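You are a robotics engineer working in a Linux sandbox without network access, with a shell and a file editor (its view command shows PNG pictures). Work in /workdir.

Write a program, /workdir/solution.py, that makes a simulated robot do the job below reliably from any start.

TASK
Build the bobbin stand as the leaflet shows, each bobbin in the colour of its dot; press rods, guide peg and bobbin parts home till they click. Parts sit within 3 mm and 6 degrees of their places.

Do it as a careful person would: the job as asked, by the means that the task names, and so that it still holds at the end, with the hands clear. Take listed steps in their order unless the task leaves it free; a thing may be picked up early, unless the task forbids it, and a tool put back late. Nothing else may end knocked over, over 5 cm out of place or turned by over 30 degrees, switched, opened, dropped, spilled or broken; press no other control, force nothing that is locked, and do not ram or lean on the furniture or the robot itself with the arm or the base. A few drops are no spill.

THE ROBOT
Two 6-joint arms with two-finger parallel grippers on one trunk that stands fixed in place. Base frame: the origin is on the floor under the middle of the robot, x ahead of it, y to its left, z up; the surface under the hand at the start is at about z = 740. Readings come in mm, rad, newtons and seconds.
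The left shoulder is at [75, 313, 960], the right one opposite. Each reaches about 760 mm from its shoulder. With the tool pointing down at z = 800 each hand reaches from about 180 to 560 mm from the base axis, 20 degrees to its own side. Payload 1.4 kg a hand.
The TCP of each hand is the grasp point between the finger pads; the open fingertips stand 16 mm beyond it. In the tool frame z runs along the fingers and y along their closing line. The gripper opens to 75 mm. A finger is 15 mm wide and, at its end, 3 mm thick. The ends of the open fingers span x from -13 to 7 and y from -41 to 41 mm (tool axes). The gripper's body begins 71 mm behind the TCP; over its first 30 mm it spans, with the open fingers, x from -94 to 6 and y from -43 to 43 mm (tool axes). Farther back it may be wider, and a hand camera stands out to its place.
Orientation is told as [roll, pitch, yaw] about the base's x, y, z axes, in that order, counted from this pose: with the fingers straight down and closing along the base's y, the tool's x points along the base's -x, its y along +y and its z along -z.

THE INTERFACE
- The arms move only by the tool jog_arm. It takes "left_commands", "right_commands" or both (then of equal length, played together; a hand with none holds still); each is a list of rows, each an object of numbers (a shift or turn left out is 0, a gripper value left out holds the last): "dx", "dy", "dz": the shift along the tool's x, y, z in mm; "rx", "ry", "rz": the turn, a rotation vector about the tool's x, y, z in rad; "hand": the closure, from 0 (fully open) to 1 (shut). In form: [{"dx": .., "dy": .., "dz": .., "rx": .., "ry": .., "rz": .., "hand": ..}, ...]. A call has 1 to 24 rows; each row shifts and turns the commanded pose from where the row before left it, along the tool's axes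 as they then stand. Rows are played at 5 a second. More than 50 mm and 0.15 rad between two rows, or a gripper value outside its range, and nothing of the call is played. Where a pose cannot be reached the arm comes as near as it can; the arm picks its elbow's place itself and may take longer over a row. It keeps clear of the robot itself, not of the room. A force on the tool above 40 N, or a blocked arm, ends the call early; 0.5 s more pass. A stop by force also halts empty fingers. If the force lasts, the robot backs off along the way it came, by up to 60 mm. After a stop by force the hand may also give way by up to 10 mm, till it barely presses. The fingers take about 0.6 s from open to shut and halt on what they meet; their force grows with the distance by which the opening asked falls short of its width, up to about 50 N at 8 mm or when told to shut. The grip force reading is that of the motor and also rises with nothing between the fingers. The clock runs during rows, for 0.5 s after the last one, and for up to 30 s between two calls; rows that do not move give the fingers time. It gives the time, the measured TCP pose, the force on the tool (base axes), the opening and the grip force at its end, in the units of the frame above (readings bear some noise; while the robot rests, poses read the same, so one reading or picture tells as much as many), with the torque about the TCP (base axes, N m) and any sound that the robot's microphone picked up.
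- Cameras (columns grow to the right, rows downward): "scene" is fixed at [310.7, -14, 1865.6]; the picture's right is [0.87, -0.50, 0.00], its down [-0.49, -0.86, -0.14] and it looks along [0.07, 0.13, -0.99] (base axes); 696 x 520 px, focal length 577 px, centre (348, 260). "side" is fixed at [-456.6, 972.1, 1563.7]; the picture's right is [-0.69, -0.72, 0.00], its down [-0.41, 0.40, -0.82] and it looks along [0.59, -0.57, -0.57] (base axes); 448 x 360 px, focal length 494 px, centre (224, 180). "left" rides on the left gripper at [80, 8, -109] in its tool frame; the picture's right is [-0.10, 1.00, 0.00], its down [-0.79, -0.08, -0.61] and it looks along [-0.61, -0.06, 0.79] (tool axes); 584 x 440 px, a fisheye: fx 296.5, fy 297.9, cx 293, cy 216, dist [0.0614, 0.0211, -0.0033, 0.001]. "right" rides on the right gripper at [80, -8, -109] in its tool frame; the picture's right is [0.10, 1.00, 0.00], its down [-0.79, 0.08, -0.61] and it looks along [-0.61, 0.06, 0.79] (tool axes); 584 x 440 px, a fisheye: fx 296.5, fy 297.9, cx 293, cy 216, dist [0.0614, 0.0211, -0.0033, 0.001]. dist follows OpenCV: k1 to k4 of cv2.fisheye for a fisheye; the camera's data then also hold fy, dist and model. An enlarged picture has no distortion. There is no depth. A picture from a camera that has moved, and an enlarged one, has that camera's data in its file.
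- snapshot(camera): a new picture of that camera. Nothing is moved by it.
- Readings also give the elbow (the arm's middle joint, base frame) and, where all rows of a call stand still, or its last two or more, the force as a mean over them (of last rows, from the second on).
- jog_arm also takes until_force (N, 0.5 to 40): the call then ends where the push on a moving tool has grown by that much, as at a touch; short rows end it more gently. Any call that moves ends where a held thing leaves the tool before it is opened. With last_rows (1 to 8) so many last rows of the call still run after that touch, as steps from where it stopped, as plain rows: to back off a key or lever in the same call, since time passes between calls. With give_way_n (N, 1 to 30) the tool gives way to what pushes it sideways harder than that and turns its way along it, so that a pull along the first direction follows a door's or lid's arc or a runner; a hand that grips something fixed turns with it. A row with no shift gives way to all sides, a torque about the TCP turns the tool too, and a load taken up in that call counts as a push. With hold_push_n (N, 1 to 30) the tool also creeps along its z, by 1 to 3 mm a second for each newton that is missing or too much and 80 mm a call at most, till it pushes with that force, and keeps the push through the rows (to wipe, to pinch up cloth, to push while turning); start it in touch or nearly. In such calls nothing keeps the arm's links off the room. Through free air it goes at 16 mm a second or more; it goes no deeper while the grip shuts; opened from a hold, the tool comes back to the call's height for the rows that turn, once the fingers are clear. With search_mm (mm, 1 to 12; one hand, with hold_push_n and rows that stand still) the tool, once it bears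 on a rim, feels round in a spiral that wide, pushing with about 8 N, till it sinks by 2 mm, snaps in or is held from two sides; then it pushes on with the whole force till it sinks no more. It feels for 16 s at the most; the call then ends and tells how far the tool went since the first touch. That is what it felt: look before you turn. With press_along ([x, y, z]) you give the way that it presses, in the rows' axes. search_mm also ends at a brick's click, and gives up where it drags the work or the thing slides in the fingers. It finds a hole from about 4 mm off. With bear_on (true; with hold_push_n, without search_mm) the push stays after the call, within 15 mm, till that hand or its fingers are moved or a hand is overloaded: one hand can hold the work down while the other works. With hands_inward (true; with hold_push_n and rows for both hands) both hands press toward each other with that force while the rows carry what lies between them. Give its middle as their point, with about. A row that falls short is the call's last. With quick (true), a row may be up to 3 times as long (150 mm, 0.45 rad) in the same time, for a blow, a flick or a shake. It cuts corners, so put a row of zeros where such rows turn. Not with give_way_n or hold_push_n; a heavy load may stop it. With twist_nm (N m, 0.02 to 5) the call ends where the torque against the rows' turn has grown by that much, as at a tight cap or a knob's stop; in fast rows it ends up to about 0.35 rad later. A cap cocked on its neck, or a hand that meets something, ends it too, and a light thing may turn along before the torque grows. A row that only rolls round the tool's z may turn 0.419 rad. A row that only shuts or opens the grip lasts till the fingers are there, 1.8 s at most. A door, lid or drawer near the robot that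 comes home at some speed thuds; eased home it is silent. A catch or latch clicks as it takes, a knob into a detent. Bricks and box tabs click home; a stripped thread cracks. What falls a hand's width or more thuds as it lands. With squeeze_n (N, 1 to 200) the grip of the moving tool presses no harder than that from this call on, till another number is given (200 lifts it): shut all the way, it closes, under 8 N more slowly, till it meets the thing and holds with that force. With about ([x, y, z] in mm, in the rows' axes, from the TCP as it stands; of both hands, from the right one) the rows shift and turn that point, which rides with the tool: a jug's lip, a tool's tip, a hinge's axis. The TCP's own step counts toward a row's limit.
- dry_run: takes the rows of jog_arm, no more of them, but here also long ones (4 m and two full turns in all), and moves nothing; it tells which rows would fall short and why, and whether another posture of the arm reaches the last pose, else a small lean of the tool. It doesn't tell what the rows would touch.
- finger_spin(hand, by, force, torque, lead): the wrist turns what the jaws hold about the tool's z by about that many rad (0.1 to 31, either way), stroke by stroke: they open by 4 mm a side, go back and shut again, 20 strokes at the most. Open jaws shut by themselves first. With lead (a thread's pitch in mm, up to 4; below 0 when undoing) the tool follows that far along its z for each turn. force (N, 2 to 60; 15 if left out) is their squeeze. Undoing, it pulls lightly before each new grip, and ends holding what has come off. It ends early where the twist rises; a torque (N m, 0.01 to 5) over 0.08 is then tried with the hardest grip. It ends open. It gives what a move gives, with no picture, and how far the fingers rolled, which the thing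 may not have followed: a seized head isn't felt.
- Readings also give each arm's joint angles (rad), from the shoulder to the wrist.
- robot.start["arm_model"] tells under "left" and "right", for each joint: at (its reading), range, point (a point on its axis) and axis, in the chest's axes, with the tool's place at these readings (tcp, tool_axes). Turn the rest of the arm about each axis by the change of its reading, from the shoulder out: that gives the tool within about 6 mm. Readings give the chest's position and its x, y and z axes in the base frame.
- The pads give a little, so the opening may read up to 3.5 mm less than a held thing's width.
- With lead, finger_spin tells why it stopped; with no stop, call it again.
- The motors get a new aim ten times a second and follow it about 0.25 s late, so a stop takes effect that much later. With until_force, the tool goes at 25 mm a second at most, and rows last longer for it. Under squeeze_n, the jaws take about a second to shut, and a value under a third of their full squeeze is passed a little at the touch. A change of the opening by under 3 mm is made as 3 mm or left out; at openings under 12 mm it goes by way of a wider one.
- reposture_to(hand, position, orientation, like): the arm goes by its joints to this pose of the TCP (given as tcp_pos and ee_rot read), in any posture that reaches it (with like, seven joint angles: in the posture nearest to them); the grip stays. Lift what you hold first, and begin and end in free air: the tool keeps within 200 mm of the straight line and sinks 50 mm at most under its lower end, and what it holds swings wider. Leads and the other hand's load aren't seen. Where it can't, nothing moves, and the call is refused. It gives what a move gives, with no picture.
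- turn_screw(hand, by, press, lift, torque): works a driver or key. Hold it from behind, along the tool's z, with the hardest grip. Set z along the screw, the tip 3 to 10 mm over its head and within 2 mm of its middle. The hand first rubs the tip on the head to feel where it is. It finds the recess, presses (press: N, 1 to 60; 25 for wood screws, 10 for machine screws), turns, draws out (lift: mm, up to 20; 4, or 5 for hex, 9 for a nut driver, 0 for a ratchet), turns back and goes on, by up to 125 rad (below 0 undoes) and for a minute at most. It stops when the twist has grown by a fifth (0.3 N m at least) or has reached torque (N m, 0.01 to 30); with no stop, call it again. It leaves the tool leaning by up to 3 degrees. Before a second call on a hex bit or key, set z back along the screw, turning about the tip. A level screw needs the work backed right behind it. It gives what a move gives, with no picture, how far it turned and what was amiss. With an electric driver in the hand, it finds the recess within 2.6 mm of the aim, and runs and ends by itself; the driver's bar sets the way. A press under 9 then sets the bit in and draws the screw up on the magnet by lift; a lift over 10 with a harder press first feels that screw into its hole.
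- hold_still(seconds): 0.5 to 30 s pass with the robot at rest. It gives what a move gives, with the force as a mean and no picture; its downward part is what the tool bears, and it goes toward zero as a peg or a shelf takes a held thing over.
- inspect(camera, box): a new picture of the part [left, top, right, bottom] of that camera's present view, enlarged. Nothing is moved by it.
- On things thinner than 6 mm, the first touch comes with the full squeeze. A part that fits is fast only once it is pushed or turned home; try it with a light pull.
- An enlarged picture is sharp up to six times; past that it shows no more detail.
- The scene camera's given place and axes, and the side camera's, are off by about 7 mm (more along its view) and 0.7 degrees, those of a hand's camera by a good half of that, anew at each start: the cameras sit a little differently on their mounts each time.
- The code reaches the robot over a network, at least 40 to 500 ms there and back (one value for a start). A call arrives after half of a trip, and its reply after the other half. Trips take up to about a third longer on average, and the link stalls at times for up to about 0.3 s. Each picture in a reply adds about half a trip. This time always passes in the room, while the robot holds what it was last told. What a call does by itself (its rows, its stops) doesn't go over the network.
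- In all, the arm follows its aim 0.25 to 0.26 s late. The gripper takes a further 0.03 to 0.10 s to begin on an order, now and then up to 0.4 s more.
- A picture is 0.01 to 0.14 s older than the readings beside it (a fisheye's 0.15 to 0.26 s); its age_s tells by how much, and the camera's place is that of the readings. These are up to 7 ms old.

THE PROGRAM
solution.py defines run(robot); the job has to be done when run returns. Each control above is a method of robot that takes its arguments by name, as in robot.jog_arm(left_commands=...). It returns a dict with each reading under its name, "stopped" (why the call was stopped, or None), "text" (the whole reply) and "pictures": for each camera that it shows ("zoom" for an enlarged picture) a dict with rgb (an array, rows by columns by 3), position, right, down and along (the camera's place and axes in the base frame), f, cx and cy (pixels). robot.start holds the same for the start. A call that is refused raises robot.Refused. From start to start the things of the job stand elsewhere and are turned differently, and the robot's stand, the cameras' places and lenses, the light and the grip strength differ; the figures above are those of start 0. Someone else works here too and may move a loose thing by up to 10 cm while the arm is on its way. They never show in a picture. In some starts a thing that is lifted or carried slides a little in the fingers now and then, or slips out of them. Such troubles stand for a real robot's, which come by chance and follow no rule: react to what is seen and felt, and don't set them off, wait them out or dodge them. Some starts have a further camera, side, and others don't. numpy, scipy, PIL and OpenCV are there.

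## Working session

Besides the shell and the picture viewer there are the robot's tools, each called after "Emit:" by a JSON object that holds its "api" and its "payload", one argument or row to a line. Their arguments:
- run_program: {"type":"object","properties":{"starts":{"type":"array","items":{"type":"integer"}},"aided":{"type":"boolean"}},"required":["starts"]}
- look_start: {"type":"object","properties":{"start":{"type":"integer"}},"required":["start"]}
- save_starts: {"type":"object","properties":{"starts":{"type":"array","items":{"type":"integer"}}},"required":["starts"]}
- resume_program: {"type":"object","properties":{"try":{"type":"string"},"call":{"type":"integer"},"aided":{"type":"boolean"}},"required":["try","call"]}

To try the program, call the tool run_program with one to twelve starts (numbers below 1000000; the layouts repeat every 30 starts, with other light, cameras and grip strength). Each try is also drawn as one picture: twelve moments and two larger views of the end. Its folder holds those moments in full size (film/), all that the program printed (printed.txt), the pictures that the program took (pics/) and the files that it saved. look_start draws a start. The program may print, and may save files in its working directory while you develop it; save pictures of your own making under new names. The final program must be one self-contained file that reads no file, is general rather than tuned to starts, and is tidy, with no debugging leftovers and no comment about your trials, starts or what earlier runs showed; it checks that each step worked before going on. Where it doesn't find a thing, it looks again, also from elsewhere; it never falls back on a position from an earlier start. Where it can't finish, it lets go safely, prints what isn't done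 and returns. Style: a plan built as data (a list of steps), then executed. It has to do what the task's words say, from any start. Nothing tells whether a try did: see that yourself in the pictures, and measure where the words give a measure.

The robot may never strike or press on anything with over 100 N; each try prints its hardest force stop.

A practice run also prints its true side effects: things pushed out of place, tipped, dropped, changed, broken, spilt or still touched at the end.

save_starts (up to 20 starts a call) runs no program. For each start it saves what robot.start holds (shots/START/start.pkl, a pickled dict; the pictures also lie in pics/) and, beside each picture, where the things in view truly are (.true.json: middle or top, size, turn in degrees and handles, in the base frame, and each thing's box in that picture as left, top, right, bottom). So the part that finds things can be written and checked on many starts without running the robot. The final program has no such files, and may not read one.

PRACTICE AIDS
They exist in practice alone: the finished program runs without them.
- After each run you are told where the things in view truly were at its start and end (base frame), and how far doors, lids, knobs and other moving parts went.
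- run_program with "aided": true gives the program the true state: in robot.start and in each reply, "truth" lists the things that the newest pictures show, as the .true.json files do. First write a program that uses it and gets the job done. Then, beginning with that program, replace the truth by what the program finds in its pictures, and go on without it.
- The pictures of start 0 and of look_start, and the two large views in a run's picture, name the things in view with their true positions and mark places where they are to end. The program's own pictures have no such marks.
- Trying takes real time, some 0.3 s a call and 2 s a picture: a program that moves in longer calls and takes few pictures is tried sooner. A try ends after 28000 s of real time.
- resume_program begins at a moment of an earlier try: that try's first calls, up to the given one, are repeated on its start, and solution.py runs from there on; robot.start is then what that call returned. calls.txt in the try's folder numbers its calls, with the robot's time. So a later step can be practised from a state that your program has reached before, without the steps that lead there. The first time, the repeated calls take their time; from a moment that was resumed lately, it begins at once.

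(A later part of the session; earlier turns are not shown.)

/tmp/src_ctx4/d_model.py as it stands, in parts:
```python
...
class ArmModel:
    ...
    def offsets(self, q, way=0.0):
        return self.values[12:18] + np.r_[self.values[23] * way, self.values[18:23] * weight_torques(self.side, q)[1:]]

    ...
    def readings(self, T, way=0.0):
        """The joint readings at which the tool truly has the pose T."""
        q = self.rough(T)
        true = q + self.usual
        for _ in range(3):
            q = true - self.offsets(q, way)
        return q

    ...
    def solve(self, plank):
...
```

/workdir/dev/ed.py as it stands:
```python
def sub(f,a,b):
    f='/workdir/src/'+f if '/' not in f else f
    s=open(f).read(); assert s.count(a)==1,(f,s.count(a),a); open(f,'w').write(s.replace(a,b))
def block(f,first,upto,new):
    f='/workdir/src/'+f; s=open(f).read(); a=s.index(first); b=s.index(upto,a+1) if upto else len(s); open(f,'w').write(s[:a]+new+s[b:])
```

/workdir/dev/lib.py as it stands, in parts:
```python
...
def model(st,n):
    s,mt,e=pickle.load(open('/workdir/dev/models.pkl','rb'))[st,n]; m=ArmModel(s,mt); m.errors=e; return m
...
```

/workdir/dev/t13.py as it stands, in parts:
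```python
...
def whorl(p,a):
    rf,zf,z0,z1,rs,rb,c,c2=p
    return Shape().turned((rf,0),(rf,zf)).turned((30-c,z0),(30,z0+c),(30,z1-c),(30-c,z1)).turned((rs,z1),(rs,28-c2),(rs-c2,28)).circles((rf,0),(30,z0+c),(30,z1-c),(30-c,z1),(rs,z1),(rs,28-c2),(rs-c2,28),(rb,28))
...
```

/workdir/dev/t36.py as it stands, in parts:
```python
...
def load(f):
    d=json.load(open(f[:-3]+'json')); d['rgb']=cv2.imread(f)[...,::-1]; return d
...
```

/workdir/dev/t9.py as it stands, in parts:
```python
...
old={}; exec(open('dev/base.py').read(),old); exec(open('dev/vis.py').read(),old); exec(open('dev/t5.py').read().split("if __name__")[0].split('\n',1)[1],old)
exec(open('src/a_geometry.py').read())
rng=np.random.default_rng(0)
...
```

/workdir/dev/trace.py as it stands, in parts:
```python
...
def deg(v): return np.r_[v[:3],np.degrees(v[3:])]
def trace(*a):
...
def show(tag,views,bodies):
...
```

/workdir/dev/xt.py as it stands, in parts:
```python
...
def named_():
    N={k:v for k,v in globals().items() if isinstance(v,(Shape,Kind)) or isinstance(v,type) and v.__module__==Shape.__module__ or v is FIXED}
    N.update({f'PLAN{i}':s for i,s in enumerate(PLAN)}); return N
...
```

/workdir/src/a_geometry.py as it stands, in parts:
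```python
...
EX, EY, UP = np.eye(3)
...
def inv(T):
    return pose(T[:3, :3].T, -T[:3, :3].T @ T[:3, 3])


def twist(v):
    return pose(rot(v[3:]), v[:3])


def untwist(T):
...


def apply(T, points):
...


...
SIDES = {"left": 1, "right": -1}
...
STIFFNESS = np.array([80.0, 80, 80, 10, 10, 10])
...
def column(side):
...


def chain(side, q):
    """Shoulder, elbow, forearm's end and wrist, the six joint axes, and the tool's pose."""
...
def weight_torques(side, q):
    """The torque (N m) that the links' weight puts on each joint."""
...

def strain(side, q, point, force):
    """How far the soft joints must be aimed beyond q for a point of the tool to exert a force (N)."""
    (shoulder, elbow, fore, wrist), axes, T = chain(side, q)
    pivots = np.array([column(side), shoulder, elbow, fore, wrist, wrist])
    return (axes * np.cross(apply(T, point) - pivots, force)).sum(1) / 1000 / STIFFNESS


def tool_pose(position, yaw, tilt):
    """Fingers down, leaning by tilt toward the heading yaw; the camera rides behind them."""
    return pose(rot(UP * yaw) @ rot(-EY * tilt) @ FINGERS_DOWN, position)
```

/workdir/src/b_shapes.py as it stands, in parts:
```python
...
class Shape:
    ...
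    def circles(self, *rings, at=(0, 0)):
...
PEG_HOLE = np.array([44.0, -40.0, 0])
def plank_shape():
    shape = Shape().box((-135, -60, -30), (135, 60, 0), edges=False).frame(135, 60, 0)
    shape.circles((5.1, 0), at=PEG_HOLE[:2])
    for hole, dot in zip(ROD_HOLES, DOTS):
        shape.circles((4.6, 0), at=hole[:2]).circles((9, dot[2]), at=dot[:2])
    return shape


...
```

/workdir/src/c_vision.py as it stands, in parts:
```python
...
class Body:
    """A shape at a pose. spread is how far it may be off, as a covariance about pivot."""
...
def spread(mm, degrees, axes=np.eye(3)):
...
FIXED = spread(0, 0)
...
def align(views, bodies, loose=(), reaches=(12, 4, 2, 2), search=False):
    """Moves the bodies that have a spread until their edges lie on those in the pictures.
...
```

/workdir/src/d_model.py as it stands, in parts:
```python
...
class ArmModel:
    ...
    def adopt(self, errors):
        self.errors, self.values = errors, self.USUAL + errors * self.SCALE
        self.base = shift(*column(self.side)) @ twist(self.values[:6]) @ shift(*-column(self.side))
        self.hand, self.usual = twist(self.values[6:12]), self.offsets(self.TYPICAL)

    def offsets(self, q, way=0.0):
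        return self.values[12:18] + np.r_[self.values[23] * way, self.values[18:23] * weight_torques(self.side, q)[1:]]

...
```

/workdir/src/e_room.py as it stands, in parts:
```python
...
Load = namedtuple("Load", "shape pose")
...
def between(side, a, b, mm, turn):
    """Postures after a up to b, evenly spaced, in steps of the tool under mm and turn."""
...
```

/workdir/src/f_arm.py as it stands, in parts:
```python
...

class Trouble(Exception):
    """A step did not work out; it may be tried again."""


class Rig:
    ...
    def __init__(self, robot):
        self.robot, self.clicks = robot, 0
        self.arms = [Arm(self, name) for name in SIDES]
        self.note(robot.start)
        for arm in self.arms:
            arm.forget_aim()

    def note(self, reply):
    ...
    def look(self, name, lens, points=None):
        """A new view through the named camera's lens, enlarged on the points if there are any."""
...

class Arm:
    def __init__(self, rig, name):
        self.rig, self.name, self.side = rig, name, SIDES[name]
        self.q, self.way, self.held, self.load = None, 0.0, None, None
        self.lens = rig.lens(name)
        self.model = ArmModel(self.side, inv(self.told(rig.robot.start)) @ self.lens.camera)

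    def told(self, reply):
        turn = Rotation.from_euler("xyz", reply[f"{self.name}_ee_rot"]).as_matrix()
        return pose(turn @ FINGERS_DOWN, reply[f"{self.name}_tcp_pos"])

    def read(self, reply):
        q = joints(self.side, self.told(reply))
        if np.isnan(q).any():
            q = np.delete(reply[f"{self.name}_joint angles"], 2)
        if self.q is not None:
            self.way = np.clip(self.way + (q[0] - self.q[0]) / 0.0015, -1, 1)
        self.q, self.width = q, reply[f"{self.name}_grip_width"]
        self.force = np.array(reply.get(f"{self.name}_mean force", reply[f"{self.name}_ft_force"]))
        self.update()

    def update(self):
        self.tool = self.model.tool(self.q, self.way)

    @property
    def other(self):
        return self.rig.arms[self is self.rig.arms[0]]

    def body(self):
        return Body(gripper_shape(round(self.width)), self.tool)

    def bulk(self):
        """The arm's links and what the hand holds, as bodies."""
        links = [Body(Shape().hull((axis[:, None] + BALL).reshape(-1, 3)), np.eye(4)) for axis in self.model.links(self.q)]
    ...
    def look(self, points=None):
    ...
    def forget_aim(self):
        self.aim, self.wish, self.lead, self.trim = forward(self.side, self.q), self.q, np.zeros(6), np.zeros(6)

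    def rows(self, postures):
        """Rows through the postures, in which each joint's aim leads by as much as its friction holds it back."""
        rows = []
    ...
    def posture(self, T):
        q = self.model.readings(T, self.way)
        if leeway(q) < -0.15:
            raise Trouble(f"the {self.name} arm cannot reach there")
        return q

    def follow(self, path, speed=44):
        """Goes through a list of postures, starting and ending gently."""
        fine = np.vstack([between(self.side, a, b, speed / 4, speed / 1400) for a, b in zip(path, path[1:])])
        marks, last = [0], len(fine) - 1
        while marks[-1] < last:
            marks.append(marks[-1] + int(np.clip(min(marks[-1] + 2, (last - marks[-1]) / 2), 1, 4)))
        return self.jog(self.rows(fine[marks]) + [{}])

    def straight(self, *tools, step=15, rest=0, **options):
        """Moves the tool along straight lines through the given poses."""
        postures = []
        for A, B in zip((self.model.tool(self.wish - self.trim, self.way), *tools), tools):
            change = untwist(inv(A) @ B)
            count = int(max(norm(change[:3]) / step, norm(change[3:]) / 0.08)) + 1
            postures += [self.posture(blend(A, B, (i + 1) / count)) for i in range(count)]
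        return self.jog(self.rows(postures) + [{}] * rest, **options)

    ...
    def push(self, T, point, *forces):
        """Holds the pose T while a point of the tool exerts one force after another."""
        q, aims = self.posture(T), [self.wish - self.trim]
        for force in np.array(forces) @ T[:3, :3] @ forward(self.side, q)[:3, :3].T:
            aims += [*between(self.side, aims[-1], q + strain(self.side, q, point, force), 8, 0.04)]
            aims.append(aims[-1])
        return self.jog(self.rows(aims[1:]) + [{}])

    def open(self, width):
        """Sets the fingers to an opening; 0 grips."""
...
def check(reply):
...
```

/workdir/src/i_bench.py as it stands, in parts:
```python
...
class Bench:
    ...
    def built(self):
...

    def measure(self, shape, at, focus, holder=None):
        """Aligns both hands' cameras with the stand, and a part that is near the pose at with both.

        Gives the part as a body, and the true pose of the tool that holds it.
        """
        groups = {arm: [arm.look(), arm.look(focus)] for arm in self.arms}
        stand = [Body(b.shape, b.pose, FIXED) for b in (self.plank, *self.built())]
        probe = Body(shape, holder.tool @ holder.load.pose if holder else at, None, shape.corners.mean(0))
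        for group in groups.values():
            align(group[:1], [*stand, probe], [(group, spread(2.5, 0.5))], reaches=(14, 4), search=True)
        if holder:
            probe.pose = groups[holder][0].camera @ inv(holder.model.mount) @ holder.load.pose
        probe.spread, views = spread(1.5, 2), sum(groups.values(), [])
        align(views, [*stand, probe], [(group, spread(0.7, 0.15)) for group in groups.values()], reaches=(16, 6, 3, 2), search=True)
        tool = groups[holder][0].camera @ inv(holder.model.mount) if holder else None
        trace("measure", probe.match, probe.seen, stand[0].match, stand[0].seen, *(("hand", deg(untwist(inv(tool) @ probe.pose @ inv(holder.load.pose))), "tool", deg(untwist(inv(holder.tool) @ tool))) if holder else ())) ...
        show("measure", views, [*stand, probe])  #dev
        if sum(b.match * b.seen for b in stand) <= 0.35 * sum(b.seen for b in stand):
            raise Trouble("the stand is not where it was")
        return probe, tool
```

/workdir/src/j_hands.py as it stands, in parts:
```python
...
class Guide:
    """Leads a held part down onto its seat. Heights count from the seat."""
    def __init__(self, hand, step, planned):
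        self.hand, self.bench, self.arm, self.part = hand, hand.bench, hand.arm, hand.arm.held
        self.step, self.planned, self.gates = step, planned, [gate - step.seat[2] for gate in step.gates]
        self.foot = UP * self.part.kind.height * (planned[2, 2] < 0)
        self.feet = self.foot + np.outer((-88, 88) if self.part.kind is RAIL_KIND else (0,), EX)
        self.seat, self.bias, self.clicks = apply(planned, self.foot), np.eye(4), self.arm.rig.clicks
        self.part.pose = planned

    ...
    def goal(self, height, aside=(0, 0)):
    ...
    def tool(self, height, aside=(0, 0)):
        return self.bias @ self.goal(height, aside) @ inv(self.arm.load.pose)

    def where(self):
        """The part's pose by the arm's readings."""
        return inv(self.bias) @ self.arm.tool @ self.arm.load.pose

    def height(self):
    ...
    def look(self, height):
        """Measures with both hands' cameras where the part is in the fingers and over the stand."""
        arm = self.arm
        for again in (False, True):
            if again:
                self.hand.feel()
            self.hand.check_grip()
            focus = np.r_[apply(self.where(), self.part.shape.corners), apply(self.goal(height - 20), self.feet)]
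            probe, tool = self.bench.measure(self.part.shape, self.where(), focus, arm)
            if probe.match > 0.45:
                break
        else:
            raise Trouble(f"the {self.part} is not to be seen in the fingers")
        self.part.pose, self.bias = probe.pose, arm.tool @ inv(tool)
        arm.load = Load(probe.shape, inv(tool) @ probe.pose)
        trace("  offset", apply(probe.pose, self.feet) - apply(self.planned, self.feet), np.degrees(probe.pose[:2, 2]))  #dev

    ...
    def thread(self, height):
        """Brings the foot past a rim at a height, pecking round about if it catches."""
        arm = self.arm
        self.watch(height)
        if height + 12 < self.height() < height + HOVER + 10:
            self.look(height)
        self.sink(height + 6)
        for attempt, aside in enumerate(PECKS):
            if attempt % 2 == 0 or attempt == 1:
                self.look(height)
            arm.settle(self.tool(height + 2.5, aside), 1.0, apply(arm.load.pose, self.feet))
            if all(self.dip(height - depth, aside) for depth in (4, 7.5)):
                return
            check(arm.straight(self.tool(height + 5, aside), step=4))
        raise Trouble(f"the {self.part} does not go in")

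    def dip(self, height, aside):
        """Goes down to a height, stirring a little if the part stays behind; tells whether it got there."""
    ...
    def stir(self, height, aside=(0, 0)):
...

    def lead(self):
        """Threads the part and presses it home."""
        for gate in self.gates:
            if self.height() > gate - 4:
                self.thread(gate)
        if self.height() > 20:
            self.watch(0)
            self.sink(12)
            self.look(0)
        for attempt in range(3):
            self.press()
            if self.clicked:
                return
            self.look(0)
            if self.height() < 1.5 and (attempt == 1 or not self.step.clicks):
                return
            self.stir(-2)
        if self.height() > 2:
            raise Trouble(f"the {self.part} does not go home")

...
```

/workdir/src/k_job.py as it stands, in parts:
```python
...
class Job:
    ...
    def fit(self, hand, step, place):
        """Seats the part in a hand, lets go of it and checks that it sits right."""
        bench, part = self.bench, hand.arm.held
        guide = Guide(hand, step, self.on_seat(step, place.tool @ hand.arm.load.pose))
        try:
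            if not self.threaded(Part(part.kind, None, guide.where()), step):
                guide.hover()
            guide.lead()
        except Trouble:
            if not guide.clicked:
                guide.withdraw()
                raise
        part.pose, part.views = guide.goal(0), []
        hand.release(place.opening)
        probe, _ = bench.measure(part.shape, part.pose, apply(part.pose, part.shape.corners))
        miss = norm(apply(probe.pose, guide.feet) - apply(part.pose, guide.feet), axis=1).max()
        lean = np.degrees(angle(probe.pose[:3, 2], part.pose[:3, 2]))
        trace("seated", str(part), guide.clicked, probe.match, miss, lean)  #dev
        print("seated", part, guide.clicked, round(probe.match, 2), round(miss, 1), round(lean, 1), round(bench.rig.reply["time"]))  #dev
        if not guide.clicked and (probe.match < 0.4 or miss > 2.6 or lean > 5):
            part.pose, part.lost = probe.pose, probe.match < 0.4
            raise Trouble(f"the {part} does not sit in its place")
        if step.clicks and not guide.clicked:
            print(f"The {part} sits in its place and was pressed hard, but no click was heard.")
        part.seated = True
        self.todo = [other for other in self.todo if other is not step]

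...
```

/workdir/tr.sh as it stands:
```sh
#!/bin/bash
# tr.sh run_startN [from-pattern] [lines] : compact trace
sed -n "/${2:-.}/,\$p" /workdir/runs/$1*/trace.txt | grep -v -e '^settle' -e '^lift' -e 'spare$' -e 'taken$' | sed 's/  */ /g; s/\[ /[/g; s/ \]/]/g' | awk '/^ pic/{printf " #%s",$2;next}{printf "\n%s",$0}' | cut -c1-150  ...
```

Emit:
{"api": "resume_program", "payload": {
  "try": "028_start0",
  "call": 125
}}

```text
start 0: the program ran to its end; ended at 259 s after 38 calls; force stops 0; side effects: kate peg is still touched; picture: runs/029_start0/film.png
truly, at the start (base frame, mm): bobbin stand plank middle [374.0, 146.0, 755.0], turned -52.0 degrees; orange bobbin whorl middle [218.0, 581.0, 760.0], turned -97.0 degrees; teal bobbin whorl middle [452.0, 365.0, 760.0], turned 131.0 degrees; purple bobbin whorl middle [293.0, 523.0, 760.0], turned 179.0 degrees; beech top rail middle [327.0, -198.0, 756.0], turned -79.0 degrees; white guide peg middle [246.0, -190.0, 755.0], turned -118.0 degrees; steel bobbin rod middle [452.0, -105.0, 820.0], turned -93.0 degrees; orange bobbin core middle [209.0, -136.0, 763.0], turned -130.0 degrees; orange bobbin end middle [374.0, 483.0, 761.0], turned -168.0 degrees; steel bobbin rod middle [450.0, -155.0, 820.0], turned -93.0 degrees; teal bobbin core middle [395.0, -145.0, 763.0], turned -146.0 degrees; teal bobbin end middle [417.0, 582.0, 761.0], turned -177.0 degrees; steel bobbin rod middle [447.0, -205.0, 820.0], turned -93.0 degrees; purple bobbin core middle [235.0, -80.0, 763.0], turned -91.0 degrees; purple bobbin end middle [343.0, 375.0, 761.0], turned -180.0 degrees; bobbin end tray middle [348.0, 483.0, 748.0], turned -97.0 degrees
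truly, at the end (base frame, mm): bobbin stand plank middle [374.0, 146.0, 755.0], turned -52.0 degrees; orange bobbin whorl middle [218.0, 581.0, 760.0], turned -97.0 degrees; teal bobbin whorl middle [452.0, 365.0, 760.0], turned 131.0 degrees; purple bobbin whorl middle [293.0, 523.0, 760.0], turned 179.0 degrees; beech top rail middle [327.0, -198.0, 756.0], turned -79.0 degrees; white guide peg middle [370.0, 87.0, 787.0], turned -133.0 degrees; steel bobbin rod middle [452.0, -105.0, 820.0], turned -93.0 degrees; orange bobbin core middle [209.0, -136.0, 763.0], turned -130.0 degrees; orange bobbin end middle [374.0, 483.0, 761.0], turned -168.0 degrees; steel bobbin rod middle [450.0, -155.0, 820.0], turned -93.0 degrees; teal bobbin core middle [395.0, -145.0, 763.0], turned -146.0 degrees; teal bobbin end middle [417.0, 582.0, 761.0], turned -177.0 degrees; steel bobbin rod middle [447.0, -205.0, 820.0], turned -93.0 degrees; purple bobbin core middle [235.0, -80.0, 763.0], turned -91.0 degrees; purple bobbin end middle [343.0, 375.0, 761.0], turned -180.0 degrees; bobbin core tray middle [328.0, -178.0, 755.0], turned -93.0 degrees
```

```bash
cd /workdir && ./tr.sh 029_start0 . 50
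```

```text
plank 0.89 175
 plank moved by 1.75
feel 0.77 146 [-0.28 0.03 0.38 -0.03 0.75 0.02] #1
watch 0.37 1724 [351.37 166.3 852.83]
measure 0.8 277 0.91 1030 hand [-0.19 -0.01 0.4 -0.12 -0.77 0.23] tool [-0.5 0.22 -0.91 0.1 0.18 0.06] #2
 offset [[-1.03 -2.15 41.08]] [0.66 0.36]
measure 0.87 321 0.87 942 hand [0.32 -0.07 -0.5 -0.04 0.18 0.03] tool [-0.71 -0.01 -0.46 0.1 0.3 0.12] #3
 offset [[-0.96 -2.88 15.92]] [0.75 0.85]
measure 0.84 321 0.87 941 hand [-0.04 -0.02 0.03 -0.05 0.02 0.11] tool [-0.57 -0.2 -0.19 0.08 0.21 0.09] #4
 offset [[0.04 0.78 15.38]] [-0.07 -0.08]
dip h 11.51 xy [1.05 0.83] lean [-0.22 -0.27] F [-1.4 -1.3 1.8] False
measure 0.72 298 0.9 894 hand [-0.07 0.01 -0.09 0.03 1.22 -0.04] tool [-1.16 0.21 -1.44 -0.05 -2.31 0.02] #5
 offset [[0.6 1. 12.94]] [-1.27 -1.03]
seen h 12.94 xy [0.6 1.] lean [-1.27 -1.03] F [-1.4 -1.3 1.8] False
push 1 h 13.17 xy [0.29 0.66] lean [0.01 -0.35] F [-0.76 -0.49 0.66] False
push 2 h 11.74 xy [-0.09 -0.22] lean [0.22 -0.33] F [-1.15 -0.61 3.6] False
push 3 h 9.34 xy [-0.18 -0.23] lean [0.6 0.01] F [-0.19 -0.14 2.82] False
push 5 h 5.3 xy [-1.3 0.15] lean [0.73 0.23] F [0.99 1.23 3.27] False
push 7 h 3.67 xy [-2.1 0.17] lean [0.7 0.09] F [-0.75 -0.69 7.81] False
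push 10 h 0.51 xy [-3.89 0.34] lean [0.61 0.2] F [-1.59 -1.34 11.09] False
!! 254.3 snap None
push 14 h -5.11 xy [-4.61 -0.53] lean [0.85 0.35] F [-0.42 -0.31 12.72] True
free h 1.31 xy [0.45 0.37] lean [-0.48 -0.19] F [-3.52 -3.98 2.95] True
measure 0.87 161 0.89 509 hand [0.1 0. 0.14 -0.03 -0.97 0.1] tool [-1.02 0.9 -0.63 -0.07 -0.08 -0.05] #6
 offset [[-0.26 0.74 0.46]] [0.53 0.55]
seen h 0.46 xy [-0.26 0.74] lean [0.53 0.55] F [-3.52 -3.98 2.95] True
```

```bash
cd /workdir && python3 -c "
import cv2; a=cv2.imread('runs/029_start0/v005_measure.jpg'); cv2.imwrite('/tmp/a.jpg',a[:,584:])"
```

```text
(no output)
```

View /tmp/a.jpg

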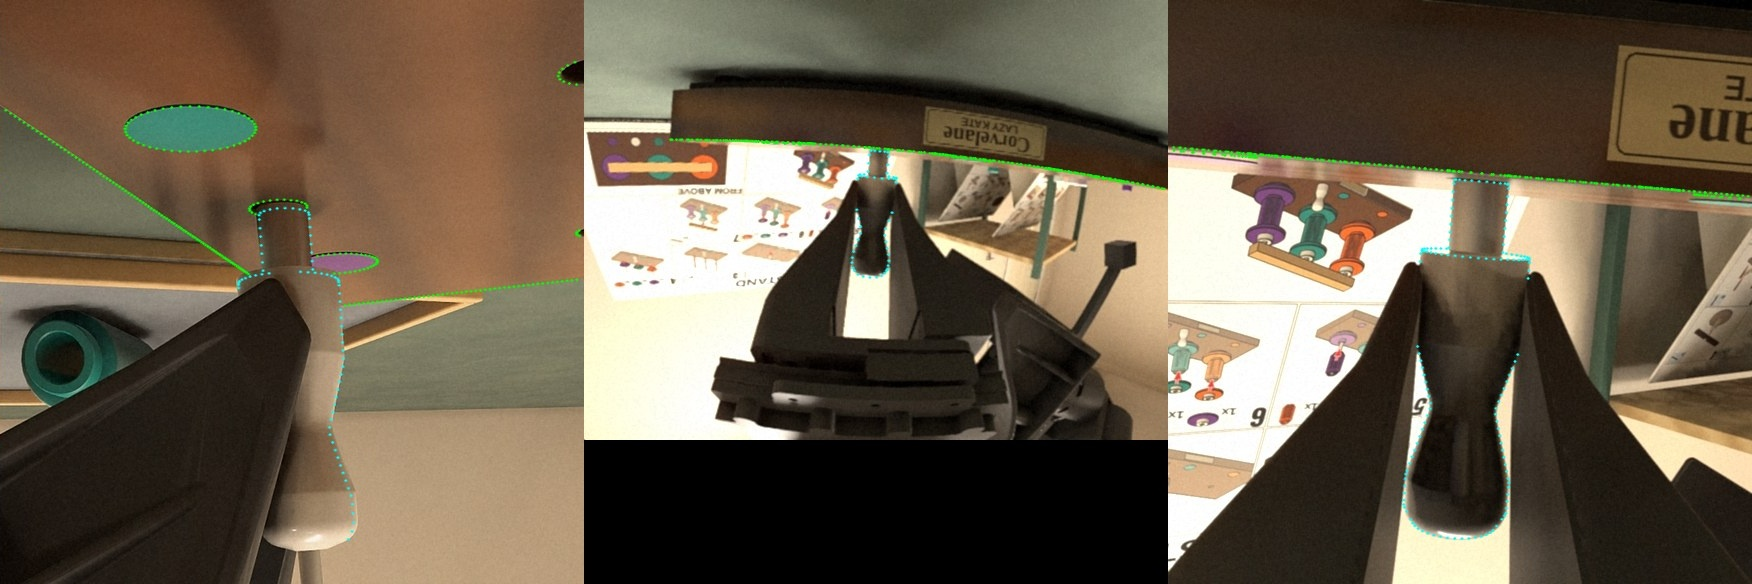

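```bash
cd /workdir && python3 - <<'EOF'
exec(open('dev/ed.py').read())
sub('b_shapes.py','''    shape.circles((5.1, 0), at=PEG_HOLE[:2])
''','''    shape.lines += [(np.array([x, y, -26.0]), np.array([x, y, -1.0])) for x in (-135, 135) for y in (-60, 60)]
    shape.circles((5.1, 0), at=PEG_HOLE[:2])
''')
block('a_geometry.py','def strain','def tool_pose','''def push_torques(side, q, point, force):
    """The torque (N m) in each joint with which a point of the tool exerts a force (N)."""
    (shoulder, elbow, fore, wrist), axes, T = chain(side, q)
    pivots = np.array([column(side), shoulder, elbow, fore, wrist, wrist])
    return (axes * np.cross(apply(T, point) - pivots, force)).sum(1) / 1000


''')
sub('d_model.py','''        self.hand, self.usual = twist(self.values[6:12]), self.offsets(self.TYPICAL)
''','''        self.hand, self.sag = twist(self.values[6:12]), np.r_[0, self.values[18:23]]
        self.usual = self.offsets(self.TYPICAL)
''')
sub('d_model.py','''        return self.values[12:18] + np.r_[self.values[23] * way, self.values[18:23] * weight_torques(self.side, q)[1:]]''',
'''        return self.values[12:18] + self.sag * weight_torques(self.side, q) + np.r_[self.values[23] * way, np.zeros(5)]''')
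sub('f_arm.py','''        self.note(robot.start)
        for arm in self.arms:
            arm.forget_aim()
''','''        self.note(robot.start)
''')
sub('f_arm.py','''class Arm:
    def __init__(self, rig, name):
        self.rig, self.name, self.side = rig, name, SIDES[name]
        self.q, self.way, self.held, self.load = None, 0.0, None, None
''','''class Arm:
    """An arm and its camera. tool is the tool's true pose, with what the last look found amiss (fix) put right."""

    def __init__(self, rig, name):
        self.rig, self.name, self.side = rig, name, SIDES[name]
        self.q, self.way, self.fix, self.held, self.load = None, 0.0, UNFIXED, None, None
''')
sub('f_arm.py','''class Trouble''','''UNFIXED = np.eye(4)


class Trouble''')
block('f_arm.py','        if self.q is not None:\n            self.way','    @property\n    def other','''        before, self.q, self.width = self.q, q, reply[f"{self.name}_grip_width"]
        self.force = np.array(reply.get(f"{self.name}_mean force", reply[f"{self.name}_ft_force"]))  #dev
        if before is None:
            self.forget_aim()
        else:
            self.way = np.clip(self.way + (q[0] - before[0]) / 0.0015, -1, 1)
            self.update()

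    def update(self, fix=None):
        self.fix = self.fix if fix is None else fix
        flex = self.model.sag * STIFFNESS * (self.wish + self.lead - self.q)
        self.tool = self.fix @ self.model.tool(self.q - flex, self.way)

''')
sub('f_arm.py','''np.zeros(6), np.zeros(6)

''','''np.zeros(6), np.zeros(6)
        self.update()

''')
sub('f_arm.py','q = self.model.readings(T, self.way)','q = self.model.readings(inv(self.fix) @ T, self.way)')
sub('f_arm.py','''        marks, last = [0], len(fine) - 1
''','''        marks, last, self.fix = [0], len(fine) - 1, UNFIXED
''')
sub('f_arm.py','zip((self.model.tool(self.wish - self.trim, self.way), *tools), tools)','zip((self.fix @ self.model.tool(self.wish - self.trim, self.way), *tools), tools)')
sub('f_arm.py','''            aims += [*between(self.side, aims[-1], q + strain(self.side, q, point, force), 8, 0.04)]
''','''            strain = push_torques(self.side, q, point, force) * (1 / STIFFNESS + self.model.sag)
            aims += [*between(self.side, aims[-1], q + strain, 8, 0.04)]
''')
block('i_bench.py','    def measure',None,'''    def measure(self, part, at, focus):
        """Aligns both hands' cameras with the stand, and a part that is near the pose at with both."""
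        groups = {arm: [arm.look(), arm.look(focus)] for arm in self.arms}
        stand = [Body(b.shape, b.pose, FIXED) for b in (self.plank, *self.built())]
        probe = Body(part.shape, at, None, part.kind.middle)
        for arm, group in groups.items():
            told, latitude = group[0].camera, spread(2.5, 0.5) if arm.fix is UNFIXED else spread(1, 0.25)
            align(group[:1], [*stand, probe], [(group, latitude)], reaches=(14 if arm.fix is UNFIXED else 6, 4), search=True)
            change = untwist(inv(told) @ group[0].camera)
            if change @ np.linalg.solve(latitude, change) > 20:
                trace("  implausible", arm.name, deg(change))  #dev
                group[0].camera = group[1].camera = told
            if arm.held:
                probe.pose = group[0].camera @ inv(told) @ at
        probe.spread, views = spread(1.5, 2), sum(groups.values(), [])
        align(views, [*stand, probe], [(group, spread(0.7, 0.15)) for group in groups.values()], reaches=(16, 6, 3, 2), search=True)
        trace("measure", probe.match, probe.seen, stand[0].match, stand[0].seen, *(deg(untwist(inv(a.tool) @ g[0].camera @ inv(a.model.mount))).round(1) for a, g in groups.items()))  #dev
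        show("measure", views, [*stand, probe])  #dev
        found = sum(b.match * b.seen for b in stand) > 0.35 * sum(b.seen for b in stand)
        for arm, group in groups.items():
            arm.update(group[0].camera @ inv(arm.tool @ arm.model.mount) @ arm.fix if found and probe.match > 0.45 else UNFIXED)
        if not found:
            raise Trouble("the stand is not where it was")
        return probe
''')
sub('j_hands.py','''        self.seat, self.bias, self.clicks = apply(planned, self.foot), np.eye(4), self.arm.rig.clicks''','''        self.seat, self.clicks = apply(planned, self.foot), self.arm.rig.clicks''')
sub('j_hands.py','return self.bias @ self.goal(height, aside)','return self.goal(height, aside)')
sub('j_hands.py','return inv(self.bias) @ self.arm.tool','return self.arm.tool')
sub('j_hands.py','probe, tool = self.bench.measure(self.part.shape, self.where(), focus, arm)','probe = self.bench.measure(self.part, self.where(), focus)')
sub('j_hands.py','''        self.part.pose, self.bias = probe.pose, arm.tool @ inv(tool)
        arm.load = Load(probe.shape, inv(tool) @ probe.pose)
''','''        trace("  in hand", deg(untwist(inv(arm.tool) @ probe.pose @ inv(arm.load.pose))))  #dev
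        self.part.pose, arm.load = probe.pose, Load(probe.shape, inv(arm.tool) @ probe.pose)
''')
sub('j_hands.py','''            if all(self.dip(height - depth, aside) for depth in (4, 7.5)):
                return
            check(arm.straight(self.tool(height + 5, aside), step=4))''','''            if self.dip(height, aside):
                return
            check(arm.straight(self.tool(height + 5, aside), step=4))''')
block('j_hands.py','    def dip','    def lead','''    def dip(self, rim, aside):
        """Tries to get the foot past a rim, gently at first and then with a growing push; tells whether it did."""
        for depth in (4, 8):
            if self.height() < rim + 6.5 - depth:
                check(self.arm.straight(self.tool(rim - depth, aside), step=1.5))
                trace("  dip", rim - depth, self.height(), self.arm.force)  #dev
        if self.height() > rim - 5:
            for force, sway in ((3, 0), (5, 2), (8, 2.5)):
                if self.height() > rim - 5 and not self.clicked:
                    self.bear(force, sway)
            self.bear(0)
        return self.height() < rim - 4 or self.clicked

    def bear(self, force, sway=0.0):
        """Pushes the foot straight down from where it is, and sways it to all sides meanwhile (both in N)."""
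        *aside, height = apply(self.where(), self.foot) - self.seat
        sways = [(1, 0, 0), (-1, 0, 0), (0, 1, 0), (0, -1, 0)] if sway else []
        forces = sway * np.array([(0, 0, 0), *sways, (0, 0, 0)][not sway:]) - force * UP
        check(self.arm.push(self.tool(height, aside), apply(self.arm.load.pose, self.foot), *forces))
        trace("  bear", force, sway, apply(self.where(), self.foot) - self.seat, self.arm.force, self.clicked)  #dev

    def press(self, sway):
        """Pushes the part home with a growing force and eases off again."""
        check(self.arm.straight(self.tool(max(self.height() - 12, 0)), step=3, rest=1))
        for force in range(4, self.step.force + 1, 4):
            if not self.clicked:
                self.bear(force, sway * (force <= 8))
        self.bear(0)

''')
sub('j_hands.py','''            self.press()
''','''            self.press(sway=1.5 * attempt)
''')
sub('j_hands.py','''            self.stir(-2)
''','')
sub('k_job.py','probe, _ = bench.measure(part.shape, part.pose, apply(part.pose, part.shape.corners))','probe = bench.measure(part, part.pose, apply(part.pose, part.shape.corners))')
sub('dev/xt.py',"or v is FIXED}","or v is FIXED or v is UNFIXED}")
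EOF
./build.py dev/xt.py
```

```text
2076 lines
```

Emit:
{"api": "run_program", "payload": {
  "starts": [0,3,10]
}}

```text
start 0: the program ran to its end; ended at 878 s after 735 calls; force stops 0; side effects: none; picture: runs/030_start0/film.png
truly, at the start (base frame, mm): bobbin stand plank middle [374.0, 146.0, 755.0], turned -52.0 degrees; orange bobbin whorl middle [218.0, 581.0, 760.0], turned -97.0 degrees; teal bobbin whorl middle [452.0, 365.0, 760.0], turned 131.0 degrees; purple bobbin whorl middle [293.0, 523.0, 760.0], turned 179.0 degrees; beech top rail middle [327.0, -198.0, 756.0], turned -79.0 degrees; white guide peg middle [246.0, -190.0, 755.0], turned -118.0 degrees; steel bobbin rod middle [452.0, -105.0, 820.0], turned -93.0 degrees; orange bobbin core middle [209.0, -136.0, 763.0], turned -130.0 degrees; orange bobbin end middle [374.0, 483.0, 761.0], turned -168.0 degrees; steel bobbin rod middle [450.0, -155.0, 820.0], turned -93.0 degrees; teal bobbin core middle [395.0, -145.0, 763.0], turned -146.0 degrees; teal bobbin end middle [417.0, 582.0, 761.0], turned -177.0 degrees; steel bobbin rod middle [447.0, -205.0, 820.0], turned -93.0 degrees; purple bobbin core middle [235.0, -80.0, 763.0], turned -91.0 degrees; purple bobbin end middle [343.0, 375.0, 761.0], turned -180.0 degrees; bobbin end tray middle [348.0, 483.0, 748.0], turned -97.0 degrees
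truly, at the end (base frame, mm): bobbin stand plank middle [373.0, 145.0, 755.0], turned -52.0 degrees; orange bobbin whorl middle [218.0, 581.0, 760.0], turned -97.0 degrees; teal bobbin whorl middle [565.0, 116.0, 754.0], turned 38.0 degrees; purple bobbin whorl middle [440.0, 85.0, 784.0], turned -4.0 degrees; beech top rail middle [327.0, -198.0, 756.0], turned -79.0 degrees; white guide peg middle [369.0, 86.0, 787.0], turned -133.0 degrees; steel bobbin rod middle [440.0, 86.0, 826.0], turned -72.0 degrees; orange bobbin core middle [209.0, -136.0, 763.0], turned -130.0 degrees; orange bobbin end middle [374.0, 483.0, 761.0], turned -168.0 degrees; steel bobbin rod middle [332.0, 225.0, 826.0], turned -42.0 degrees; teal bobbin core middle [395.0, -145.0, 763.0], turned -146.0 degrees; teal bobbin end middle [417.0, 582.0, 761.0], turned -177.0 degrees; steel bobbin rod middle [386.0, 155.0, 826.0], turned -52.0 degrees; purple bobbin core middle [234.0, -80.0, 763.0], turned -91.0 degrees; purple bobbin end middle [343.0, 376.0, 761.0], turned -180.0 degrees; bobbin core tray middle [328.0, -178.0, 755.0], turned -93.0 degrees
seated guide peg True 0.78 0.7 1.3 228
seated rod True 0.93 0.5 0.1 290
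seated rod True 0.94 0.6 0.1 343
seated rod True 0.98 0.7 0.0 396
seated purple whorl False 0.91 0.6 0.0 464
Trying again: something is in the way of the left hand.
Trying again: something is in the way of the left hand.
Trying again: something is in the way of the left hand.
Trying again: something is in the way of the left hand.
Trying again: the teal whorl does not go home.
Trying again: the teal whorl does not go home.
Trying again: something is in the way of the left hand.
Trying again: the teal whorl does not go home.
Trying again: the teal whorl does not go home.
Trying again: there is no free way for the left arm.
Trying again: there is no free way for the left arm.
Trying again: there is no free way for the left arm.
Giving up: too many attempts have failed.
Trying again: there is no free way for the left arm.
Trying again: there is no free way for the left arm.
Not done: the orange whorl is not fitted.
Not done: the teal whorl is not fitted.
Not done: the orange core is not fitted.
Not done: the teal core is not fitted.
Not done: the purple core is not fitted.
Not done: the orange end is not fitted.
Not done: the teal end is not fitted.
Not done: the purple end is not fitted.
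Not done: the rail is not fitted.

start 3: the program ran to its end; ended at 2171 s after 1287 calls; force stops 0; side effects: none; picture: runs/030_start3/film.png
truly, at the start (base frame, mm): bobbin stand plank middle [463.0, -22.0, 755.0], turned 120.0 degrees; orange bobbin whorl middle [239.0, 359.0, 760.0], turned 159.0 degrees; teal bobbin whorl middle [449.0, 239.0, 760.0], turned -10.0 degrees; purple bobbin whorl middle [388.0, 432.0, 760.0], turned -159.0 degrees; beech top rail middle [417.0, -362.0, 756.0], turned -89.0 degrees; white guide peg middle [238.0, -467.0, 758.0], turned -27.0 degrees; steel bobbin rod middle [510.0, -280.0, 820.0], turned -89.0 degrees; orange bobbin core middle [462.0, -448.0, 763.0], turned -135.0 degrees; orange bobbin end middle [290.0, 262.0, 761.0], turned 80.0 degrees; steel bobbin rod middle [511.0, -330.0, 820.0], turned -89.0 degrees; teal bobbin core middle [303.0, -369.0, 763.0], turned 54.0 degrees; teal bobbin end middle [466.0, 358.0, 761.0], turned -14.0 degrees; steel bobbin rod middle [512.0, -380.0, 820.0], turned -89.0 degrees; purple bobbin core middle [324.0, -321.0, 763.0], turned -78.0 degrees; purple bobbin end middle [373.0, 272.0, 762.0], turned -99.0 degrees; bobbin core tray middle [392.0, -362.0, 755.0], turned -89.0 degrees
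truly, at the end (base frame, mm): bobbin stand plank middle [461.0, -24.0, 755.0], turned 120.0 degrees; orange bobbin whorl middle [492.0, -107.0, 784.0], turned 60.0 degrees; teal bobbin whorl middle [447.0, -32.0, 784.0], turned -45.0 degrees; purple bobbin whorl middle [403.0, 44.0, 784.0], turned 96.0 degrees; beech top rail middle [447.0, -32.0, 898.0], turned -60.0 degrees; white guide peg middle [473.0, 35.0, 787.0], turned 139.0 degrees; steel bobbin rod middle [447.0, -32.0, 826.0], turned -61.0 degrees; orange bobbin core middle [492.0, -107.0, 823.0], turned -120.0 degrees; orange bobbin end middle [492.0, -107.0, 863.0], turned 31.0 degrees; steel bobbin rod middle [403.0, 44.0, 826.0], turned -50.0 degrees; teal bobbin core middle [447.0, -32.0, 823.0], turned -179.0 degrees; teal bobbin end middle [447.0, -31.0, 863.0], turned -59.0 degrees; steel bobbin rod middle [492.0, -108.0, 826.0], turned -59.0 degrees; purple bobbin core middle [403.0, 44.0, 823.0], turned -104.0 degrees; purple bobbin end middle [403.0, 44.0, 863.0], turned -127.0 degrees; bobbin end tray middle [382.0, 332.0, 748.0], turned -99.0 degrees
seated guide peg True 0.76 0.3 0.2 345
seated rod True 0.96 0.6 0.3 430
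seated rod True 0.9 0.7 0.0 580
seated rod True 0.96 0.7 0.1 658
seated orange whorl False 0.9 0.4 0.1 766
seated teal whorl False 0.91 0.5 0.0 882
seated purple whorl False 0.92 0.6 0.1 986
seated purple core True 0.66 0.1 0.0 1110
seated teal core True 0.71 0.1 0.1 1302
seated orange core True 0.68 0.2 0.3 1461
Trying again: something is in the way of the right hand.
seated orange end False 0.83 0.5 0.0 1716
The orange end sits in its place and was pressed hard, but no click was heard.
Trying again: a move was stopped: stopped in row 5 (left hand): the held thing left the tool; the commanded pose is now the measured one.
seated teal end False 0.79 0.2 0.2 1918
The teal end sits in its place and was pressed hard, but no click was heard.
seated purple end False 0.82 0.5 0.1 2051
The purple end sits in its place and was pressed hard, but no click was heard.
seated rail False 0.99 1.1 0.4 2156
The bobbin stand is built.

start 10: the program ran to its end; ended at 2605 s after 1360 calls; force stops 0; side effects: none; picture: runs/030_start10/film.png
truly, at the start (base frame, mm): bobbin stand plank middle [392.0, 65.0, 755.0], turned -22.0 degrees; orange bobbin whorl middle [272.0, 415.0, 760.0], turned -55.0 degrees; teal bobbin whorl middle [490.0, 298.0, 760.0], turned 101.0 degrees; purple bobbin whorl middle [414.0, 405.0, 760.0], turned -22.0 degrees; beech top rail middle [419.0, -263.0, 756.0], turned -93.0 degrees; white guide peg middle [565.0, -437.0, 749.0], turned 90.0 degrees; steel bobbin rod middle [518.0, -188.0, 820.0], turned -93.0 degrees; orange bobbin core middle [295.0, -260.0, 763.0], turned -33.0 degrees; orange bobbin end middle [247.0, 273.0, 761.0], turned 77.0 degrees; steel bobbin rod middle [515.0, -238.0, 820.0], turned -93.0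 degrees; teal bobbin core middle [236.0, -347.0, 781.0], turned -45.0 degrees; teal bobbin end middle [544.0, 413.0, 761.0], turned 98.0 degrees; steel bobbin rod middle [512.0, -288.0, 820.0], turned -93.0 degrees; purple bobbin core middle [341.0, -171.0, 763.0], turned -90.0 degrees; purple bobbin end middle [397.0, 290.0, 762.0], turned -90.0 degrees; bobbin end tray middle [397.0, 350.0, 748.0], turned -90.0 degrees
truly, at the end (base frame, mm): bobbin stand plank middle [391.0, 70.0, 755.0], turned -23.0 degrees; orange bobbin whorl middle [317.0, 120.0, 784.0], turned 134.0 degrees; teal bobbin whorl middle [398.0, 85.0, 784.0], turned 90.0 degrees; purple bobbin whorl middle [479.0, 50.0, 784.0], turned -141.0 degrees; beech top rail middle [398.0, 85.0, 898.0], turned -23.0 degrees; white guide peg middle [416.0, 16.0, 787.0], turned 158.0 degrees; steel bobbin rod middle [398.0, 85.0, 826.0], turned -95.0 degrees; orange bobbin core middle [317.0, 120.0, 823.0], turned -106.0 degrees; orange bobbin end middle [317.0, 119.0, 863.0], turned 116.0 degrees; steel bobbin rod middle [317.0, 119.0, 826.0], turned -45.0 degrees; teal bobbin core middle [398.0, 85.0, 823.0], turned -40.0 degrees; teal bobbin end middle [398.0, 85.0, 863.0], turned 45.0 degrees; steel bobbin rod middle [479.0, 50.0, 826.0], turned -63.0 degrees; purple bobbin core middle [479.0, 50.0, 823.0], turned -71.0 degrees; purple bobbin end middle [479.0, 51.0, 863.0], turned -121.0 degrees; bobbin end tray middle [397.0, 350.0, 748.0], turned -90.0 degrees
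Trying again: a move was stopped: stopped in row 24 (right hand): the arm was blocked; the commanded pose is now the measured one.
Trying again: the guide peg is not to be seen in the fingers.
Trying again: the guide peg is not to be seen in the fingers.
seated guide peg True 0.73 1.0 1.4 527
seated rod True 0.88 0.5 0.1 616
seated rod True 0.91 0.5 0.2 780
seated rod True 0.95 0.7 0.1 867
seated purple whorl False 0.91 0.7 0.0 958
seated teal whorl False 0.9 0.6 0.1 1068
seated orange whorl False 0.89 0.6 0.0 1178
seated purple core True 0.72 0.2 0.1 1293
Trying again: the left arm cannot reach there.
seated teal core True 0.77 0.1 0.1 1498
Trying again: the rail is not where it was.
seated orange core True 0.76 0.1 0.0 1779
seated purple end False 0.85 0.7 0.1 1940
The purple end sits in its place and was pressed hard, but no click was heard.
seated teal end True 0.85 0.2 0.2 2084
seated orange end False 0.82 0.5 0.1 2246
The orange end sits in its place and was pressed hard, but no click was heard.
Trying again: something is in the way of the left hand.
Trying again: the left arm cannot reach there.
Trying again: the left arm cannot reach there.
seated rail False 0.89 0.5 0.3 2590
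The bobbin stand is built.
```

```bash
cd /workdir && cp -r src /tmp/src_030
./tr.sh 030_start10 "=== teal end" 60 | grep -v -e neighbour -e 'in hand' -e '^plank' -e 'plank moved' | cut -c1-110; grep -n -e CHECKPOINT -e '===' runs/030_start10/trace.txt | tail -14
```

```text
=== teal end left -0.05 16 15 seat 1939.9
round 0.8 133 [0.48 -1.05 0.52]
sharpen teal end 0.83 0.84 533 [0.12 -0.16 -0.19 -0.32 -0.02 0.] #121
sharpen teal end 0.86 0.85 1066 [0.2 0.22 -0.03 0.01 -0.1 -0.] #122
grip 22.3 [0.06 0.2 -0.08]
feel 0.83 437 [0.11 -1.53 -0.26 -0.71 0.21 0.44] #123
CHECKPOINT 1038 cpu 171
feel 0.85 437 [0.01 -0. -0.02 0.01 -0.02 -0.] #124
watch 0.58 0 [373.07 -63.49 953.47]
measure 0.84 892 0.97 233 [0.3 -0. 1.1 0.1 0. -0.1] [-0. -0.3 0.1 -0. 0. 0.] #125
 offset [[-1.31 0.58 78.07]] [0.42 -0.24]
measure 0.86 966 0.92 218 [-0.2 -0.4 -0.5 0. 0. 0.1] [0.1 -0.1 -0.2 -0. -0. 0.] #126
 offset [[-0.33 -0.25 56.79]] [0.06 -0.04]
 dip 48.0 47.38 [-0.5 0.4 -0.8]
 dip 44.0 42.84 [0.6 0.6 0.4]
watch 0.49 1300 [346.74 9.19 932.52]
measure 0.86 954 0.79 194 [-0.4 -0.9 0.2 -0.2 0.1 0.3] [0.9 -0. -0.1 0.2 -0. -0.] #127
 offset [[0. -0.16 42.77]] [-0.19 -0.02]
measure 0.87 1024 0.89 222 [0.8 0.2 -0.4 0.1 -0.2 -0.2] [-0.3 0.8 0.1 0. -0. -0.1] #128
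 offset [[-0.83 0.59 16.11]] [-0.23 0.16]
 dip 6.0 9.73 [0.3 -1.3 3.9]
 bear 3 0 [0.08 1. 9.62] [0. -0.46 3.2] False
 bear 5 2 [-0.44 0.24 8.03] [0.29 -0.62 4.85] False
 bear 8 2.5 [-0.76 0.03 6.02] [-0.72 -0.24 6.27] False
 bear 0 0.0 [-0.27 0.72 6.65] [-0.23 -0.34 -0.58] False
measure 0.87 1007 0.87 230 [-0.6 0.5 0.8 -0. 0.2 -0.] [0.2 -0.5 0.6 -0.1 0.1 -0.] #129
 offset [[0.44 -0.41 13.27]] [-0.18 0.63]
 bear 3 0 [-0.41 0.74 6.1] [0.62 -0.2 0.72] False
 bear 5 2 [-0.27 0.55 5.51] [0.63 -0.55 4.84] False
 bear 8 2.5 [-0.36 -0.26 4.58] [-0.25 0.07 7.5] False
 bear 0 0.0 [0.11 0.11 5.16] [-0.03 0.16 -1.01] False
 bear 4 0.0 [0.37 0.2 4.85] [-0.78 0.14 3.46] False
 bear 8 0.0 [0.31 0.18 4.51] [-0.96 -0.06 7.39] False
 bear 12 0.0 [0.44 0.33 3.69] [-0.19 -0.07 12.16] False
 bear 16 0.0 [0.64 0.3 2.58] [-0.41 -0.11 15.46] False
!! 2075.5 snap None
 bear 20 0.0 [0.91 1.03 -1.55] [-0.25 -0.51 18.17] True
 bear 0 0.0 [0.2 1.07 -0.27] [-0.34 0.07 -0.01] True
measure 0.85 1132 0.89 288 [0.5 0.6 -0.1 0.1 -0.1 -0.3] [-0.6 0.7 -0.2 -0.1 0.1 -0.] #130
seated teal end True 0.85 0.18 0.15
CHECKPOINT 1102 cpu 181
=== orange end left -0.19 14 15 seat 2083.7
round 0.75 134 [0.68 -0.29 -0.51]
sharpen orange end 0.81 0.82 533 [0.09 -0.1 -0.49 -0.23 0.36 -0.] #131
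sharpen orange end 0.78 0.8 1066 [-0.15 0.59 -0.3 0.1 -0.02 0.] #132
grip 22.3 [0.28 0.03 0.36]
feel 0.72 433 [-0.28 0.74 -0.01 -0.3 -0.06 -0.06] #133
CHECKPOINT 1118 cpu 182
feel 0.83 434 [-0.01 -0.02 0.08 -0.03 -0.01 0.01] #134
watch 0.34 0 [347.05 9.62 932.19]
measure 0.82 779 0.85 276 [-0.2 -0.7 1. 0. 0.1 -0.2] [0.2 -0.3 -0. -0. -0.1 0.1] #135

943:CHECKPOINT 943 cpu 161
1009:CHECKPOINT 1018 cpu 170
1012:=== teal end left -0.05 16 15 seat 1939.9
1032:CHECKPOINT 1038 cpu 171
1087:CHECKPOINT 1102 cpu 181
1090:=== orange end left -0.19 14 15 seat 2083.7
1106:CHECKPOINT 1118 cpu 182
1173:CHECKPOINT 1193 cpu 196
1176:=== rail left -0.67 30 30 seat 2245.7
1200:=== rail left -0.65 29 30 seat 2317.9
1218:=== rail left -0.65 30 30 seat 2384.3
1237:=== rail left -0.68 45 45 seat 2452.1
1252:CHECKPOINT 1301 cpu 221
1303:CHECKPOINT 1356 cpu 229
```

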